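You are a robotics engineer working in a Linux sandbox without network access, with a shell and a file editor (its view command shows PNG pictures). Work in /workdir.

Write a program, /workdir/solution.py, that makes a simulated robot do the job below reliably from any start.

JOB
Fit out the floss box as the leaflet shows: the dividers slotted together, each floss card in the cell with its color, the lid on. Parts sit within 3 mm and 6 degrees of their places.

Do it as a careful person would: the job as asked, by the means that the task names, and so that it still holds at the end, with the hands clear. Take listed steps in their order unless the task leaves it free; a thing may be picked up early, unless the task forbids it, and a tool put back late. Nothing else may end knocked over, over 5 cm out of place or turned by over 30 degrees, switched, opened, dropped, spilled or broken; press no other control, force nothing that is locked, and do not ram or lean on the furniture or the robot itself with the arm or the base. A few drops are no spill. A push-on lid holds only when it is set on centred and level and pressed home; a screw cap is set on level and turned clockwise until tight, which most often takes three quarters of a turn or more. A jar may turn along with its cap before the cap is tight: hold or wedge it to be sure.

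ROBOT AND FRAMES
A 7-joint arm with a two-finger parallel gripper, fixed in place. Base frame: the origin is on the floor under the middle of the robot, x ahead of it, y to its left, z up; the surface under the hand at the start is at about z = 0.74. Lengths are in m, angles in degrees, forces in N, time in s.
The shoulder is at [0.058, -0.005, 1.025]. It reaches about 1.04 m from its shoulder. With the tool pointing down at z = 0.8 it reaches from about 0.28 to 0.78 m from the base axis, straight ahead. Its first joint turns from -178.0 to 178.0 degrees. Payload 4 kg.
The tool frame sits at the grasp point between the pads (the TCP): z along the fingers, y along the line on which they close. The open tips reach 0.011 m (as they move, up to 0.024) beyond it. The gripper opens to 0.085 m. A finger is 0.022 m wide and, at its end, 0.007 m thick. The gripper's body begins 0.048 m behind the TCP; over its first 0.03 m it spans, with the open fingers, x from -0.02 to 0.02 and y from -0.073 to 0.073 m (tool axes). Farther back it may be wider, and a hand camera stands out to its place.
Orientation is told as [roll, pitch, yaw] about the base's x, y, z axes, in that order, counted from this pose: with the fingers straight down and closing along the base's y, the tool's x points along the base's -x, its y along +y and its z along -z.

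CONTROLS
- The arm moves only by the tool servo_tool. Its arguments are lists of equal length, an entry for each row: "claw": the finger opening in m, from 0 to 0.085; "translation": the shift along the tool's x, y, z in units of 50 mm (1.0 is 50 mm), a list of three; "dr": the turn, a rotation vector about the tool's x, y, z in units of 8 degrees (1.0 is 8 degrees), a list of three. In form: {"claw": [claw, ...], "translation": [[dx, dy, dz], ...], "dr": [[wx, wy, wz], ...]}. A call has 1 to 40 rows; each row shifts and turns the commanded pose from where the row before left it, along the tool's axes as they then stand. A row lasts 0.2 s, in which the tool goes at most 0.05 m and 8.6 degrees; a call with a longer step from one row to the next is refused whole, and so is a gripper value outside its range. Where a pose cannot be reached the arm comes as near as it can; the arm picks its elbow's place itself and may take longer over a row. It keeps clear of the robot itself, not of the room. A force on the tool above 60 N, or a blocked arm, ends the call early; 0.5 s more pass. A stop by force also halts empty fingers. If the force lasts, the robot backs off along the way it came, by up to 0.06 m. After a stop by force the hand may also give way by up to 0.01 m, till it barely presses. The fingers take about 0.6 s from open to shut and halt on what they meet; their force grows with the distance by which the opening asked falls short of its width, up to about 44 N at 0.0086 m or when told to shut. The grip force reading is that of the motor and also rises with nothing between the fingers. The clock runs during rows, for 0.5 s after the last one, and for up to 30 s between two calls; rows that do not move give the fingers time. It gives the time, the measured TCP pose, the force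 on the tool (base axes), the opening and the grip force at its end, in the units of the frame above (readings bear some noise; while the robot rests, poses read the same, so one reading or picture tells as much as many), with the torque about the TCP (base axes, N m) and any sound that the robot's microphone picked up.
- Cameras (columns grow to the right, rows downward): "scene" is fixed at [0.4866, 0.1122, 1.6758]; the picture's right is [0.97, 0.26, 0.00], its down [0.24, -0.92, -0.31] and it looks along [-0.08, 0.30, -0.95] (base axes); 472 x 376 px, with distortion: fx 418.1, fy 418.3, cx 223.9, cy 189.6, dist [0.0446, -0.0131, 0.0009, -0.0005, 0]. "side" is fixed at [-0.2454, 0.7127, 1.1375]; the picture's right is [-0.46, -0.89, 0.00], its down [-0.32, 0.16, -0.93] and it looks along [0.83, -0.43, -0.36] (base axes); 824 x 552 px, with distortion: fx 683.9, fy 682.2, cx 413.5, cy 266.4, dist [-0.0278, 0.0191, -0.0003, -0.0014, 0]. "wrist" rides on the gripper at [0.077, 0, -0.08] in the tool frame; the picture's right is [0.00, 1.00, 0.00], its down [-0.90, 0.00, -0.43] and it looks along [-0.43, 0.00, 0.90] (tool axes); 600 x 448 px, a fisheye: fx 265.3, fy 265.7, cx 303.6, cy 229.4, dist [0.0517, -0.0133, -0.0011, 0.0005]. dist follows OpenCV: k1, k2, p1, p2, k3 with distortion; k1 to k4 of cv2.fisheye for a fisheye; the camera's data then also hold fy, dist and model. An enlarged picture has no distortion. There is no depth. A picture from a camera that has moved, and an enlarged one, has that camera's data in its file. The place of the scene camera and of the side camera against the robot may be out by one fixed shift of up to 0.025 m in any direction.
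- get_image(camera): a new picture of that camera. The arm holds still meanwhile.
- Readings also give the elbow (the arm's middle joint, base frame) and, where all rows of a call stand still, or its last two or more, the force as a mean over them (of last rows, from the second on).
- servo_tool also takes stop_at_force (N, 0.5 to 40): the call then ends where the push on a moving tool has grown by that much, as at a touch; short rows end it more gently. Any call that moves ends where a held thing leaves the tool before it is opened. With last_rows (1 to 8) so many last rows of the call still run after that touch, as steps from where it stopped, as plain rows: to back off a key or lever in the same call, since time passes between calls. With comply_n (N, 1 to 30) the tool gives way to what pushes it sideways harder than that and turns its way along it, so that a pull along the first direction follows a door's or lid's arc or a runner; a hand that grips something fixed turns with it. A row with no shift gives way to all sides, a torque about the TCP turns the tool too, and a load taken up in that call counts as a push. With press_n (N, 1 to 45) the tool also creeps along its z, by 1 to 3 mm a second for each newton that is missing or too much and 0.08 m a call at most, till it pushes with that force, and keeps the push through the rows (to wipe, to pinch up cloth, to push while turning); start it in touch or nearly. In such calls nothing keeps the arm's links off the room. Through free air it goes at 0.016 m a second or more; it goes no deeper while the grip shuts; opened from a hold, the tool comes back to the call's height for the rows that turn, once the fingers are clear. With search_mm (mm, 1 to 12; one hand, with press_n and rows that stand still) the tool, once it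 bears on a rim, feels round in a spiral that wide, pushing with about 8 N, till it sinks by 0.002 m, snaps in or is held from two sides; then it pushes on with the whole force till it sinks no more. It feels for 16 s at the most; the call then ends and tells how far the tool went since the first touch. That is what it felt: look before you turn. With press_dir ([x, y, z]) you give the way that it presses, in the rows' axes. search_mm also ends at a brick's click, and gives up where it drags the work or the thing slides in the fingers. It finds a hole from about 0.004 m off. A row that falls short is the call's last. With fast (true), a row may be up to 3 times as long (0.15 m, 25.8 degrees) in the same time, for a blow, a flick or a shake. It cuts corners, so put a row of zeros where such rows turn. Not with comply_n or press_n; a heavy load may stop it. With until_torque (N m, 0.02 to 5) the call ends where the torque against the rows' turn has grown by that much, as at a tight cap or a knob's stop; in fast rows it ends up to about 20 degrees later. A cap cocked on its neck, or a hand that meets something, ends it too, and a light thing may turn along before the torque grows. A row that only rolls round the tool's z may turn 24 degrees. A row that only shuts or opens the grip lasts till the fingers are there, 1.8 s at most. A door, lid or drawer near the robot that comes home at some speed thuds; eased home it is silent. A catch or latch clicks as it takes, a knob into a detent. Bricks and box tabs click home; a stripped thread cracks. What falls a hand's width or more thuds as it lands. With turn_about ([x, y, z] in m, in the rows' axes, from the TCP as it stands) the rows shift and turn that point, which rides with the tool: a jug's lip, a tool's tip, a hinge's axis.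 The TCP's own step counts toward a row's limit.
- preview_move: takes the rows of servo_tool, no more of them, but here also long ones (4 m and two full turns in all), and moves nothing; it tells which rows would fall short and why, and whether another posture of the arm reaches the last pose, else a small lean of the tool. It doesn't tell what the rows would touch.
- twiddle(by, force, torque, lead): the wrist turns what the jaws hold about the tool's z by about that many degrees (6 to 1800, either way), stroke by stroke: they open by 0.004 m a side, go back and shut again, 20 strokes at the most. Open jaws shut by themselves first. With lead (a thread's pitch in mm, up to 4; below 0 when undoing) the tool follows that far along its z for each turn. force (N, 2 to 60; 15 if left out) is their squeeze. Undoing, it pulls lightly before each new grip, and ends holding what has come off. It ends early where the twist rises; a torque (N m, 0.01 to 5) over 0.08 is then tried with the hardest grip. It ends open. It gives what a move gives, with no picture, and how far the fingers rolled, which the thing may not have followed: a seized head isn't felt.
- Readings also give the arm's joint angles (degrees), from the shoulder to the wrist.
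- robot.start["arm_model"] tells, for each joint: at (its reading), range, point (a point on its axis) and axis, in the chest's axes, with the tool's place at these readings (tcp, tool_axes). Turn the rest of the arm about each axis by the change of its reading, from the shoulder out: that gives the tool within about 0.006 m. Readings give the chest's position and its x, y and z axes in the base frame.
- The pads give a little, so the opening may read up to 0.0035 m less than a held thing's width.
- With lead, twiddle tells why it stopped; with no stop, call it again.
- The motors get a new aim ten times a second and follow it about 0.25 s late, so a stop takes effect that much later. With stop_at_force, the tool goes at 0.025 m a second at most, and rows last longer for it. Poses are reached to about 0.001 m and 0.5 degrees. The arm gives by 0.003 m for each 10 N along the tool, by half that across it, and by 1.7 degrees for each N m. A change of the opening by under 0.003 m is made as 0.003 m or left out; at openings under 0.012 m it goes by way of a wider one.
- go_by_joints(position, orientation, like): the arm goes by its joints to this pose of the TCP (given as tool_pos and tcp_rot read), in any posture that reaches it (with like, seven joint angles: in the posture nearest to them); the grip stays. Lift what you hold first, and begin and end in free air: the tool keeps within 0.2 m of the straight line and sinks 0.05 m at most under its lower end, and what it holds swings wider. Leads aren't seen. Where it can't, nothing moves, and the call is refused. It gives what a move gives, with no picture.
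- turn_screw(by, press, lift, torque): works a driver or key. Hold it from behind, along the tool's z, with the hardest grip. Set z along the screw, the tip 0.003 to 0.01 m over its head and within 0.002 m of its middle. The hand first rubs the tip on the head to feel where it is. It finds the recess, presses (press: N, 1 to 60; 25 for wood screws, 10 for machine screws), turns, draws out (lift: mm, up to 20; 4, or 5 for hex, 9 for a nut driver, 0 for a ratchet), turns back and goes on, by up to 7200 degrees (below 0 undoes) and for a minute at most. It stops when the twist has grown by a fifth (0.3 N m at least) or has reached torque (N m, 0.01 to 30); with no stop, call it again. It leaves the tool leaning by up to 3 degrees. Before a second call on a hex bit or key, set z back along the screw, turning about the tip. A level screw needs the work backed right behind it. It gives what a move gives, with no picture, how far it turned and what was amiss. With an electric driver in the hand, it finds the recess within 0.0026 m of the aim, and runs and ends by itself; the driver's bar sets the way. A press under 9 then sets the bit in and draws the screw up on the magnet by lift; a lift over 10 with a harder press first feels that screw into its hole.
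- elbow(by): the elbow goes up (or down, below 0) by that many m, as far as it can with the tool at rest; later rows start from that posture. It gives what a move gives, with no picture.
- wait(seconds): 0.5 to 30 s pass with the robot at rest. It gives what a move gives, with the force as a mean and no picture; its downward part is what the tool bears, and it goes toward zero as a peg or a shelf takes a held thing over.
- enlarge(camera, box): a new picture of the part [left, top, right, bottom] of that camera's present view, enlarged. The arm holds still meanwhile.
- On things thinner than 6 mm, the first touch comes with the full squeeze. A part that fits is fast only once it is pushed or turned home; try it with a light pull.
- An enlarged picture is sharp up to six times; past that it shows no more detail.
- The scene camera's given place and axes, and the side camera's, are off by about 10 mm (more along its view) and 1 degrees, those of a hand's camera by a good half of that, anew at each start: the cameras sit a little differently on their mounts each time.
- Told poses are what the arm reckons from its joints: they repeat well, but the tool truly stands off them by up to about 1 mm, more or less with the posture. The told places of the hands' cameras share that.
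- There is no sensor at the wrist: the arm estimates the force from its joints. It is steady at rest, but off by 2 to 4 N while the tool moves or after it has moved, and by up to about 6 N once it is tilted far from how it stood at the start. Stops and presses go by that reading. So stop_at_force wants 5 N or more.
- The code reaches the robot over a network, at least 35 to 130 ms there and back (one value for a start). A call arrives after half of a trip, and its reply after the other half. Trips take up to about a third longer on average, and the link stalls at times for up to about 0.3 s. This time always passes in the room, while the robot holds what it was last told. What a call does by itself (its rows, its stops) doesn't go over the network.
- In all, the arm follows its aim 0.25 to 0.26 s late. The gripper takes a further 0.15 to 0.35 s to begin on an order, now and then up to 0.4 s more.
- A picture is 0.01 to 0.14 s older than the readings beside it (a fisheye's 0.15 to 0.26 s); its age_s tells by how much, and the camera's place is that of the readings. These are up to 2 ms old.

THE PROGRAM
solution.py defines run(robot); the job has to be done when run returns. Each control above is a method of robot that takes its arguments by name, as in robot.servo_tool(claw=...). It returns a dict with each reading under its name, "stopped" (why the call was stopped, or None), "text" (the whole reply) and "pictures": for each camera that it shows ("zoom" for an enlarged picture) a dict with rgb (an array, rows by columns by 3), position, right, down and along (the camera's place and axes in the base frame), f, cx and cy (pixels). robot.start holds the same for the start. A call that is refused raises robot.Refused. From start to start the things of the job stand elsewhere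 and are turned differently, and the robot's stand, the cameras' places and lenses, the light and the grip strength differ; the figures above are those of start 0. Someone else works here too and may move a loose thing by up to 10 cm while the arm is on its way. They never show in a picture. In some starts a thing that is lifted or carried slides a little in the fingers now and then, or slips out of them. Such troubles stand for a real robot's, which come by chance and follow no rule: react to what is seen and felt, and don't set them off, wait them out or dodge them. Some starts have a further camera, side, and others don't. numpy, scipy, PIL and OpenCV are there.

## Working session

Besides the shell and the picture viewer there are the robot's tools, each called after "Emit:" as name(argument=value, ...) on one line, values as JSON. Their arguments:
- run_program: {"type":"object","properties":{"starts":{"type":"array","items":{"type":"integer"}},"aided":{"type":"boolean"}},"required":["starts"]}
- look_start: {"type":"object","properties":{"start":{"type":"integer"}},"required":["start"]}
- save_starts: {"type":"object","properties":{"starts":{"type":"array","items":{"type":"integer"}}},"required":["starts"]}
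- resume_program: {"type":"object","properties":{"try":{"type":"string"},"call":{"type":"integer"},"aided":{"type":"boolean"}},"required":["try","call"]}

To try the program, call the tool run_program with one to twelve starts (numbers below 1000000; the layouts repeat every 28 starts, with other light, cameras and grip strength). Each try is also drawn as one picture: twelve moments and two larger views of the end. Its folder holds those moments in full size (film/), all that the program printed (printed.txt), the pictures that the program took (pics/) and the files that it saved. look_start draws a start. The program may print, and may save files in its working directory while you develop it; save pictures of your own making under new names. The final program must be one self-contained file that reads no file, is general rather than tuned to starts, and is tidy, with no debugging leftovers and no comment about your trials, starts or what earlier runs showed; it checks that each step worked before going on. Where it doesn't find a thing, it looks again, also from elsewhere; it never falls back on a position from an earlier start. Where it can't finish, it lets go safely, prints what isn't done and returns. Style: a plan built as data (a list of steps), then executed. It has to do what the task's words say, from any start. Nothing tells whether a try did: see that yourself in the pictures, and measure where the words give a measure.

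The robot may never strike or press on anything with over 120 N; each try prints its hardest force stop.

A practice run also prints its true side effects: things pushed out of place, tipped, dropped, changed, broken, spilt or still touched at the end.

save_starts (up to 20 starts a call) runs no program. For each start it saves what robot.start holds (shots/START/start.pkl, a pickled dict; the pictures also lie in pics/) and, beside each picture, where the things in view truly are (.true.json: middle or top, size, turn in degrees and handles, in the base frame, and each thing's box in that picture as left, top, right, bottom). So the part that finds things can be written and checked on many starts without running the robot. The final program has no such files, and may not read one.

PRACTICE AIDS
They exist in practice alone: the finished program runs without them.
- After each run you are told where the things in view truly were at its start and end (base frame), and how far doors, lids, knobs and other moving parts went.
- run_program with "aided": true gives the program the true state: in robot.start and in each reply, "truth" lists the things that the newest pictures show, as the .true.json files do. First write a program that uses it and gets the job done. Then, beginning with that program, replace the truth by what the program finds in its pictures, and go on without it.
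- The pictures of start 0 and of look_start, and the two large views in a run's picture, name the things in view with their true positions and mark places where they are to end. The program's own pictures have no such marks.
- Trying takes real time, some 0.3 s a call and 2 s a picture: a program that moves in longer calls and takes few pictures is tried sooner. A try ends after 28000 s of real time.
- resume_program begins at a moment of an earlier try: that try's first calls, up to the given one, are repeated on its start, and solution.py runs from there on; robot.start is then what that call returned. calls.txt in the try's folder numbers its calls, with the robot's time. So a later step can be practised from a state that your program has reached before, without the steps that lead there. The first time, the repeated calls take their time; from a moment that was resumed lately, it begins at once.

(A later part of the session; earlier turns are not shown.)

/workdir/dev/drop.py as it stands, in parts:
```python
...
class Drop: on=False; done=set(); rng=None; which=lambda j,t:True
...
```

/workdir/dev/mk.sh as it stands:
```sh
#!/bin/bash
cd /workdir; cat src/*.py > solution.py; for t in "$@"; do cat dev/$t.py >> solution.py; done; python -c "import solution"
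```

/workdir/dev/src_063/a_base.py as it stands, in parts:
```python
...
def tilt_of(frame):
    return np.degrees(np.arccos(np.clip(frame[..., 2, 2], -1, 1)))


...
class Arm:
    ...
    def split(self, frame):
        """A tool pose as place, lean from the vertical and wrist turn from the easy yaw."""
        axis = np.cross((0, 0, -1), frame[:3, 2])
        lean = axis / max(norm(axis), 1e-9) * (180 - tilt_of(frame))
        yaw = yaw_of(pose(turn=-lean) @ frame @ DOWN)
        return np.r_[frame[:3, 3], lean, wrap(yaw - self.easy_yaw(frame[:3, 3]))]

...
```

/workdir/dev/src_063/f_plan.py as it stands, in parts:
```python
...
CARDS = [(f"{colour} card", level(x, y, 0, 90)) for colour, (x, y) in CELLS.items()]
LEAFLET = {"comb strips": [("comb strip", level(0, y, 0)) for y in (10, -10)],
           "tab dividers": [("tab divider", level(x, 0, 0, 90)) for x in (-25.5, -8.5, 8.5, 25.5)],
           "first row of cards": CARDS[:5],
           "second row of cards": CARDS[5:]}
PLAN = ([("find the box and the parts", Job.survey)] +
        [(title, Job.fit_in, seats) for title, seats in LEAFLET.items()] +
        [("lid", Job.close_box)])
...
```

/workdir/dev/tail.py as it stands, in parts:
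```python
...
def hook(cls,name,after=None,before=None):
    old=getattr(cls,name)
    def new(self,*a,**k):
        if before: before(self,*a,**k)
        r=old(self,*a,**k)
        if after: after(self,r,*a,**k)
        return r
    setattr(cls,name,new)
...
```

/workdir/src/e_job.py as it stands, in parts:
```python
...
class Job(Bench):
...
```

```bash
cd /workdir; cat > dev/x10.py <<'E'
PLAN[:]=[PLAN[0],PLAN[1],('dividers',Job.fit_in,LEAFLET['tab dividers'][:2]),('cards',Job.fit_in,CARDS[:1])]
Drop.order=[]
def _which(j,t):
    if id(t) not in Drop.order: Drop.order.append(id(t))
    return Drop.order.index(id(t)) in (1,2,3,4)
Drop.which=_which; SEED=5
hook(Job,'set_down',before=lambda j,t,T,u:say(' set_down',t.name,T[:3,3],j.arm.split(T)[3:],u))
hook(Job,'lower',before=lambda j,p:tilt_of(p)>60 and tilt_of(p)<120 and say(' shelf slant',round(abs(90-tilt_of(p)))))
E
dev/mk.sh tail drop x10
```

```text
(no output)
```

Emit:
run_program(starts=[34,14,23,30,11,33], aided=true)

```text
start 34: the program ran to its end; ended at 598 s after 294 calls; force stops 0; side effects: none; picture: runs/064_start34/film.png
truly, at the start (base frame, m): floss box middle [0.551, 0.339, 0.758], turned 132.0 degrees; comb strip middle [0.725, 0.109, 0.762], turned 45.0 degrees; comb strip middle [0.755, 0.08, 0.762], turned 45.0 degrees; tab divider middle [0.605, 0.229, 0.769], turned -45.0 degrees; tab divider middle [0.635, 0.2, 0.769], turned -45.0 degrees; tab divider middle [0.664, 0.17, 0.769], turned -45.0 degrees; tab divider middle [0.694, 0.14, 0.769], turned -45.0 degrees; floss card middle [0.443, 0.568, 0.77], turned -45.0 degrees; floss card middle [0.343, 0.534, 0.77], turned -45.0 degrees; floss card middle [0.508, 0.503, 0.77], turned -45.0 degrees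; floss card middle [0.378, 0.633, 0.77], turned -45.0 degrees; floss card middle [0.408, 0.468, 0.77], turned -45.0 degrees; floss card middle [0.376, 0.501, 0.77], turned -45.0 degrees; floss card middle [0.476, 0.536, 0.77], turned -45.0 degrees; floss card middle [0.441, 0.436, 0.77], turned -45.0 degrees; floss card middle [0.41, 0.601, 0.77], turned -45.0 degrees
truly, at the end (base frame, m): floss box middle [0.551, 0.339, 0.758], turned 132.0 degrees; comb strip middle [0.558, 0.345, 0.76], turned -48.0 degrees; comb strip middle [0.544, 0.332, 0.76], turned 132.0 degrees; tab divider middle [0.557, 0.332, 0.767], turned -48.0 degrees; tab divider middle [0.569, 0.32, 0.767], turned 133.0 degrees; tab divider middle [0.664, 0.17, 0.769], turned -45.0 degrees; tab divider middle [0.694, 0.14, 0.769], turned -45.0 degrees; floss card middle [0.548, 0.293, 0.769], turned -47.0 degrees; floss card middle [0.343, 0.534, 0.77], turned -45.0 degrees; floss card middle [0.508, 0.503, 0.77], turned -45.0 degrees; floss card middle [0.378, 0.633, 0.77], turned -45.0 degrees; floss card middle [0.408, 0.468, 0.77], turned -45.0 degrees; floss card middle [0.376, 0.501, 0.77], turned -45.0 degrees; floss card middle [0.476, 0.536, 0.77], turned -45.0 degrees; floss card middle [0.441, 0.436, 0.77], turned -45.0 degrees; floss card middle [0.41, 0.601, 0.77], turned -45.0 degrees
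Setback: the comb strip slipped out.
Setback: the tab divider slipped out.
Setback: the tab divider slipped out.
Setback: the red card slipped out.
The floss box is fitted out and closed.

start 14: the program ran to its end; ended at 896 s after 352 calls; force stops 0; side effects: none; picture: runs/064_start14/film.png
truly, at the start (base frame, m): floss box middle [0.576, 0.378, 0.758], turned -45.0 degrees; comb strip middle [0.725, 0.109, 0.762], turned 45.0 degrees; comb strip middle [0.755, 0.08, 0.762], turned 45.0 degrees; tab divider middle [0.605, 0.229, 0.769], turned -45.0 degrees; tab divider middle [0.635, 0.2, 0.769], turned -45.0 degrees; tab divider middle [0.664, 0.17, 0.769], turned -45.0 degrees; tab divider middle [0.694, 0.14, 0.769], turned -45.0 degrees; floss card middle [0.443, 0.568, 0.77], turned -45.0 degrees; floss card middle [0.343, 0.534, 0.77], turned -45.0 degrees; floss card middle [0.508, 0.503, 0.77], turned -45.0 degrees; floss card middle [0.378, 0.633, 0.77], turned -45.0 degrees; floss card middle [0.408, 0.468, 0.77], turned -45.0 degrees; floss card middle [0.376, 0.501, 0.77], turned -45.0 degrees; floss card middle [0.476, 0.536, 0.77], turned -45.0 degrees; floss card middle [0.441, 0.436, 0.77], turned -45.0 degrees; floss card middle [0.41, 0.601, 0.77], turned -45.0 degrees
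truly, at the end (base frame, m): floss box middle [0.576, 0.379, 0.758], turned -44.0 degrees; comb strip middle [0.583, 0.386, 0.76], turned -44.0 degrees; comb strip middle [0.569, 0.372, 0.76], turned -44.0 degrees; tab divider middle [0.558, 0.399, 0.781], turned -44.0 degrees; tab divider middle [0.57, 0.385, 0.767], turned -45.0 degrees; tab divider middle [0.663, 0.172, 0.769], turned -45.0 degrees; tab divider middle [0.695, 0.139, 0.769], turned -45.0 degrees; floss card middle [0.575, 0.426, 0.769], turned -43.0 degrees; floss card middle [0.343, 0.533, 0.77], turned -45.0 degrees; floss card middle [0.508, 0.503, 0.77], turned -45.0 degrees; floss card middle [0.378, 0.633, 0.77], turned -45.0 degrees; floss card middle [0.408, 0.468, 0.77], turned -45.0 degrees; floss card middle [0.376, 0.501, 0.77], turned -45.0 degrees; floss card middle [0.476, 0.536, 0.77], turned -45.0 degrees; floss card middle [0.441, 0.436, 0.77], turned -45.0 degrees; floss card middle [0.411, 0.601, 0.77], turned -45.0 degrees
Setback: the comb strip slipped out.
Setback: the fingers missed the comb strip.
Setback: the tab divider slipped out.
Setback: the tab divider slipped out.
Setback: the fingers missed the tab divider.
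Setback: the red card slipped out.
The floss box is fitted out and closed.

start 23: the program ran to its end; ended at 565 s after 289 calls; force stops 0; side effects: none; picture: runs/064_start23/film.png
truly, at the start (base frame, m): floss box middle [0.524, 0.494, 0.758], turned 44.0 degrees; comb strip middle [0.666, 0.184, 0.762], turned 45.0 degrees; comb strip middle [0.696, 0.154, 0.762], turned 45.0 degrees; tab divider middle [0.546, 0.305, 0.769], turned -45.0 degrees; tab divider middle [0.576, 0.275, 0.769], turned -45.0 degrees; tab divider middle [0.605, 0.245, 0.769], turned -45.0 degrees; tab divider middle [0.635, 0.215, 0.769], turned -45.0 degrees; floss card middle [0.372, 0.639, 0.77], turned -45.0 degrees; floss card middle [0.273, 0.604, 0.77], turned -45.0 degrees; floss card middle [0.437, 0.574, 0.77], turned -45.0 degrees; floss card middle [0.307, 0.704, 0.77], turned -45.0 degrees; floss card middle [0.338, 0.539, 0.77], turned -45.0 degrees; floss card middle [0.305, 0.572, 0.77], turned -45.0 degrees; floss card middle [0.405, 0.606, 0.77], turned -45.0 degrees; floss card middle [0.37, 0.507, 0.77], turned -45.0 degrees; floss card middle [0.34, 0.671, 0.77], turned -45.0 degrees
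truly, at the end (base frame, m): floss box middle [0.524, 0.495, 0.758], turned 44.0 degrees; comb strip middle [0.517, 0.502, 0.76], turned 44.0 degrees; comb strip middle [0.531, 0.488, 0.76], turned 44.0 degrees; tab divider middle [0.518, 0.489, 0.767], turned 44.0 degrees; tab divider middle [0.506, 0.477, 0.767], turned 44.0 degrees; tab divider middle [0.605, 0.245, 0.769], turned -45.0 degrees; tab divider middle [0.635, 0.215, 0.769], turned -45.0 degrees; floss card middle [0.476, 0.496, 0.769], turned -136.0 degrees; floss card middle [0.273, 0.604, 0.77], turned -45.0 degrees; floss card middle [0.437, 0.574, 0.77], turned -45.0 degrees; floss card middle [0.307, 0.704, 0.77], turned -45.0 degrees; floss card middle [0.338, 0.539, 0.77], turned -45.0 degrees; floss card middle [0.305, 0.572, 0.77], turned -45.0 degrees; floss card middle [0.405, 0.606, 0.77], turned -45.0 degrees; floss card middle [0.37, 0.507, 0.77], turned -45.0 degrees; floss card middle [0.34, 0.671, 0.77], turned -45.0 degrees
Setback: the comb strip slipped out.
Setback: the tab divider slipped out.
Setback: the tab divider slipped out.
Setback: the red card slipped out.
The floss box is fitted out and closed.

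start 30: the program ran to its end; ended at 2559 s after 807 calls; force stops 0; side effects: none; picture: runs/064_start30/film.png
truly, at the start (base frame, m): floss box middle [0.541, 0.414, 0.758], turned -45.0 degrees; comb strip middle [0.699, 0.14, 0.762], turned 44.0 degrees; comb strip middle [0.728, 0.11, 0.762], turned 44.0 degrees; tab divider middle [0.58, 0.261, 0.769], turned -46.0 degrees; tab divider middle [0.609, 0.231, 0.769], turned -46.0 degrees; tab divider middle [0.639, 0.201, 0.769], turned -46.0 degrees; tab divider middle [0.668, 0.171, 0.769], turned -46.0 degrees; floss card middle [0.408, 0.604, 0.77], turned -45.0 degrees; floss card middle [0.308, 0.569, 0.77], turned -45.0 degrees; floss card middle [0.473, 0.538, 0.77], turned -45.0 degrees; floss card middle [0.343, 0.669, 0.77], turned -45.0 degrees; floss card middle [0.373, 0.504, 0.77], turned -45.0 degrees; floss card middle [0.34, 0.536, 0.77], turned -45.0 degrees; floss card middle [0.44, 0.571, 0.77], turned -45.0 degrees; floss card middle [0.406, 0.471, 0.77], turned -45.0 degrees; floss card middle [0.375, 0.636, 0.77], turned -45.0 degrees
truly, at the end (base frame, m): floss box middle [0.471, 0.459, 0.763], turned -40.0 degrees; comb strip middle [0.478, 0.467, 0.766], turned -40.0 degrees; comb strip middle [0.456, 0.442, 0.768], turned -71.0 degrees; tab divider middle [0.572, 0.455, 0.745], turned -27.0 degrees; tab divider middle [0.609, 0.231, 0.769], turned -46.0 degrees; tab divider middle [0.639, 0.201, 0.769], turned -46.0 degrees; tab divider middle [0.668, 0.171, 0.769], turned -46.0 degrees; floss card middle [0.412, 0.617, 0.77], turned -43.0 degrees; floss card middle [0.315, 0.578, 0.77], turned -43.0 degrees; floss card middle [0.479,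 0.555, 0.77], turned -43.0 degrees; floss card middle [0.345, 0.68, 0.77], turned -43.0 degrees; floss card middle [0.383, 0.515, 0.77], turned -43.0 degrees; floss card middle [0.349, 0.547, 0.77], turned -43.0 degrees; floss card middle [0.446, 0.586, 0.77], turned -43.0 degrees; floss card middle [0.415, 0.485, 0.77], turned -43.0 degrees; floss card middle [0.378, 0.649, 0.77], turned -43.0 degrees
Setback: the comb strip slipped out.
Setback: the tab divider slipped out.
Setback: something is in the fingers' way.
Setback: something is in the fingers' way.
Setback: something is in the fingers' way.
Setback: the tab divider does not go in.
Setback: the tab divider does not go in.
Setback: the tab divider slipped out.
Setback: the fingers missed the tab divider.
Setback: the fingers missed the tab divider.
Setback: the fingers missed the tab divider.
Setback: something is in the fingers' way.
Setback: the fingers missed the tab divider.
Setback: the fingers missed the tab divider.
Setback: something is in the fingers' way.
Setback: something is in the fingers' way.
Setback: the fingers missed the tab divider.
The floss box is fitted out and closed.

start 11: the program ran to its end; ended at 810 s after 408 calls; force stops 0; side effects: none; picture: runs/064_start11/film.png
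truly, at the start (base frame, m): floss box middle [0.607, 0.409, 0.758], turned -25.0 degrees; comb strip middle [0.725, 0.109, 0.762], turned 45.0 degrees; comb strip middle [0.755, 0.08, 0.762], turned 45.0 degrees; tab divider middle [0.605, 0.229, 0.769], turned -45.0 degrees; tab divider middle [0.635, 0.2, 0.769], turned -45.0 degrees; tab divider middle [0.664, 0.17, 0.769], turned -45.0 degrees; tab divider middle [0.694, 0.14, 0.769], turned -45.0 degrees; floss card middle [0.443, 0.568, 0.77], turned -45.0 degrees; floss card middle [0.343, 0.534, 0.77], turned -45.0 degrees; floss card middle [0.508, 0.503, 0.77], turned -45.0 degrees; floss card middle [0.378, 0.633, 0.77], turned -45.0 degrees; floss card middle [0.408, 0.468, 0.77], turned -45.0 degrees; floss card middle [0.376, 0.501, 0.77], turned -45.0 degrees; floss card middle [0.476, 0.536, 0.77], turned -45.0 degrees; floss card middle [0.441, 0.436, 0.77], turned -45.0 degrees; floss card middle [0.41, 0.601, 0.77], turned -45.0 degrees
truly, at the end (base frame, m): floss box middle [0.562, 0.347, 0.758], turned -25.0 degrees; comb strip middle [0.566, 0.356, 0.761], turned -25.0 degrees; comb strip middle [0.558, 0.338, 0.76], turned 155.0 degrees; tab divider middle [0.539, 0.358, 0.767], turned -26.0 degrees; tab divider middle [0.554, 0.351, 0.767], turned -25.0 degrees; tab divider middle [0.664, 0.17, 0.769], turned -45.0 degrees; tab divider middle [0.694, 0.14, 0.769], turned -45.0 degrees; floss card middle [0.549, 0.394, 0.781], turned -23.0 degrees; floss card middle [0.343, 0.534, 0.77], turned -45.0 degrees; floss card middle [0.508, 0.503, 0.77], turned -45.0 degrees; floss card middle [0.378, 0.633, 0.77], turned -45.0 degrees; floss card middle [0.408, 0.468, 0.77], turned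 -45.0 degrees; floss card middle [0.376, 0.501, 0.77], turned -45.0 degrees; floss card middle [0.476, 0.536, 0.77], turned -45.0 degrees; floss card middle [0.441, 0.436, 0.77], turned -45.0 degrees; floss card middle [0.41, 0.601, 0.77], turned -45.0 degrees
Setback: the views of the box do not agree.
Setback: the comb strip slipped out.
Setback: the fingers missed the comb strip.
Setback: the tab divider slipped out.
Setback: the tab divider slipped out.
Setback: the red card slipped out.
Setback: the fingers missed the red card.
Setback: the fingers missed the red card.
Setback: the fingers missed the red card.
The floss box is fitted out and closed.

start 33: the program ran to its end; ended at 566 s after 269 calls; force stops 0; side effects: none; picture: runs/064_start33/film.png
truly, at the start (base frame, m): floss box middle [0.541, 0.343, 0.758], turned -45.0 degrees; comb strip middle [0.687, 0.07, 0.762], turned 44.0 degrees; comb strip middle [0.717, 0.04, 0.762], turned 44.0 degrees; tab divider middle [0.568, 0.191, 0.769], turned -46.0 degrees; tab divider middle [0.597, 0.161, 0.769], turned -46.0 degrees; tab divider middle [0.627, 0.131, 0.769], turned -46.0 degrees; tab divider middle [0.656, 0.101, 0.769], turned -46.0 degrees; floss card middle [0.408, 0.533, 0.77], turned -45.0 degrees; floss card middle [0.308, 0.498, 0.77], turned -45.0 degrees; floss card middle [0.473, 0.468, 0.77], turned -45.0 degrees; floss card middle [0.343, 0.598, 0.77], turned -45.0 degrees; floss card middle [0.373, 0.433, 0.77], turned -45.0 degrees; floss card middle [0.34, 0.466, 0.77], turned -45.0 degrees; floss card middle [0.44, 0.5, 0.77], turned -45.0 degrees; floss card middle [0.406, 0.401, 0.77], turned -45.0 degrees; floss card middle [0.375, 0.565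, 0.77], turned -45.0 degrees
truly, at the end (base frame, m): floss box middle [0.54, 0.345, 0.758], turned -46.0 degrees; comb strip middle [0.548, 0.351, 0.76], turned -46.0 degrees; comb strip middle [0.533, 0.337, 0.76], turned -45.0 degrees; tab divider middle [0.523, 0.362, 0.767], turned -45.0 degrees; tab divider middle [0.535, 0.35, 0.768], turned 134.0 degrees; tab divider middle [0.627, 0.132, 0.769], turned -46.0 degrees; tab divider middle [0.656, 0.102, 0.769], turned -46.0 degrees; floss card middle [0.54, 0.393, 0.769], turned -46.0 degrees; floss card middle [0.308, 0.498, 0.77], turned -45.0 degrees; floss card middle [0.473, 0.468, 0.77], turned -45.0 degrees; floss card middle [0.343, 0.598, 0.77], turned -45.0 degrees; floss card middle [0.373, 0.433, 0.77], turned -45.0 degrees; floss card middle [0.34, 0.466, 0.77], turned -45.0 degrees; floss card middle [0.44, 0.5, 0.77], turned -45.0 degrees; floss card middle [0.406, 0.401, 0.77], turned -45.0 degrees; floss card middle [0.375, 0.565, 0.77], turned -45.0 degrees
Setback: the comb strip slipped out.
Setback: the tab divider slipped out.
Setback: the tab divider slipped out.
Setback: the fingers missed the tab divider.
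Setback: the red card slipped out.
The floss box is fitted out and closed.
```

```bash
cd /workdir && cp dev/final_a.py solution.py && wc -l solution.py && ls src dev | head -80 && ls runs | tail -12 && diff -r dev/src_063 src | head -200
```

```text
1813 solution.py
dev:
a.png
aided.py
arm.py
b.png
b1.py
b2.py
base.py
br.sh
cal.pkl
cardviews.pkl
collect1.py
drop.py
ed.py
ends.py
ends063.png
ev.sh
fin.py
final_a.py
g3.py
g4.py
geo1.pkl
geo1.py
geo2.pkl
geo2.py
geo3.pkl
geo3.py
h1.py
h2.pkl
h2.py
h3.py
held.pkl
hist.py
l1.py
l9.py
lib.py
m062.txt
m063.txt
m1.py
meas.py
mem.txt
mk.sh
mont.py
p41.py
p42.py
p43.py
p44.py
p45.py
reach.py
s9.py
scenes0.png
scenes12.png
scenes24.png
show.py
src_038
src_043
src_046
src_052
src_057
src_059
src_060
src_063
sum.sh
sv.py
t1.py
t10.py
t11.py
t12.py
t13.py
t14.py
t15.py
t16.py
t2.py
t3.py
t4.py
t5.py
t6.py
t7.py
t8.py
t9.py
063_start146
063_start148
063_start150
063_start153
063_start158
063_start163
064_start11
064_start14
064_start23
064_start30
064_start33
064_start34
diff -r dev/src_063/e_job.py src/e_job.py
264c264,267
<         """Places on the lid where a part's upper edge stands out so that a finger gets under it, best first."""
---
>         """Places on the lid where a part's upper edge stands out so that a finger gets under it, best first.
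> 
>         Last come the same places with the part slanted over the lid's edge, where the arm reaches farther.
>         """
266c269
<         inset = shape.height - min(13, 0.44 * shape.height)
---
>         lying = pose((0, min(13, 0.44 * shape.height) - shape.height, shape.high[1]), (-90, 0, 0))
268,272c271,276
<             place = self.lid.pose @ level(0, 0, 33, 90 * k) @ pose((along, half - inset, shape.high[1]), (-90, 0, 0))
<             grasp = self.choose(Thing(part.name, shape, place), top_grasps(shape, place), without=part)
<             if grasp and shape.room(raised(place, 3), cloud) > 1:
<                 options.append((-grasp.cost - abs(along), place))
<         return [place @ twin for _, place in apart(options, -1) for twin in shape.twins]
---
>             edge = self.lid.pose @ level(0, 0, 33, 90 * k) @ level(along, half, 0)
>             grasp = self.choose(Thing(part.name, shape, edge @ lying), top_grasps(shape, edge @ lying), without=part)
>             if grasp and shape.room(raised(edge @ lying, 3), cloud) > 1:
>                 options.append((-grasp.cost - abs(along), edge))
>         return [edge @ pose(turn=(slant, 0, 0)) @ lying @ twin
>                 for slant in (0, -6, -12) for _, edge in apart(options, -1) for twin in shape.twins]
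274,277c278,282
<     def put_down(self, thing, suits=np.any):
<         """Put it on a free stretch of felt. Held from above it is pressed upright, else laid as flat as the hand allows."""
<         spots = np.vstack([grid(tray.pose, (*(tray.shape.high[:2] - 50), 0), 10, [np.eye(4)])[:, :3, 3]
<                            for tray in self.trays])
---
>     def free_spots(self, thing):
>         """Places on the felt, and for a part also on the mat; the freest and nearest first."""
>         grounds = self.trays + [self.mat] * bool(self.mat and thing is not self.lid)
>         spots = np.vstack([grid(ground.pose, (*(ground.shape.high[:2] - 50), 0), 10, [np.eye(4)])[:, :3, 3]
>                            for ground in grounds])
280,282c285,289
<         order = np.argsort(far / 20 - np.minimum(free, 70))
<         upright = tilt_of(DOWN @ self.hold) < 35
<         face = (DOWN @ self.hold)[:3, 1]
---
>         return spots[np.argsort(far / 20 - np.minimum(free, 70))]
> 
>     def put_down(self, thing, suits=np.any):
>         """Put it on a free spot. Held from above it is pressed upright, else laid as flat as the hand allows."""
>         spots, upright, face = self.free_spots(thing), tilt_of(DOWN @ self.hold) < 35, (DOWN @ self.hold)[:3, 1]
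287c294
<         else:
---
>         else:  # quite flat, it may also lie on empty rails
289,301c296,306
<         for spot, turn, attitude in itertools.product(spots[order], (0, 45, -45, 90, -90, 135, -135), attitudes):
<             tool = level(0, 0, 0, self.arm.easy_yaw(spot) + turn) @ attitude
<             tool[:3, 3] += spot - carry(tool @ self.hold, thing.shape.middle[None])[0]
<             tool = raised(tool, spot[2] - lowest(thing.shape, tool @ self.hold))
<             cloud = self.cloud(spot, 160)
<             if (self.within_reach(tool) and self.room(raised(tool, 5), self.arm.width + 10, cloud) > 3 and
<                     thing.shape.room(raised(tool @ self.hold, 5), cloud) > 3 and suits(tool @ self.hold)):
<                 self.travel(raised(tool, 18))
<                 self.arm.move(raised(tool, -12), step=2, stop_at_force=12 if thing.shape in (COMB, DIVIDER) else 7, rest=1)
<                 self.check_hold()
<                 self.let_stand(tool @ self.hold) if upright and thing.shape is CARD else self.let_go(10)
<                 thing.pose, thing.astray = tool @ self.hold, not upright
<                 return
---
>             spots = np.vstack([spots, spots + (0, 0, RAILS[CARD].high[2])])
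>         for spot in spots:
>             cloud, beyond = self.cloud(spot, 160), level(*spot[:2] * 0.02 * (not upright), 0)
>             for turn, attitude in itertools.product((0, 45, -45, 90, -90, 135, -135), attitudes):
>                 tool = level(0, 0, 0, self.arm.easy_yaw(spot) + turn) @ attitude
>                 tool[:3, 3] += spot - carry(tool @ self.hold, thing.shape.middle[None])[0]
>                 tool = raised(tool, spot[2] - lowest(thing.shape, tool @ self.hold))
>                 place = tool @ self.hold
>                 if (self.within_reach(beyond @ tool) and thing.shape.room(raised(place, 5), cloud) > 3 and
>                         self.room(raised(tool, 5), self.arm.width + 10, cloud) > 3 and suits(place)):
>                     return self.set_down(thing, tool, upright)
302a308,314
> 
>     def set_down(self, thing, tool, upright):
>         self.travel(raised(tool, 18))
>         self.arm.move(raised(tool, -12), step=2, stop_at_force=12 if thing.shape in (COMB, DIVIDER) else 7, rest=1)
>         self.check_hold()
>         self.let_stand(tool @ self.hold) if upright and thing.shape is CARD else self.let_go(10)
>         thing.pose, thing.astray = tool @ self.hold, not upright
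```

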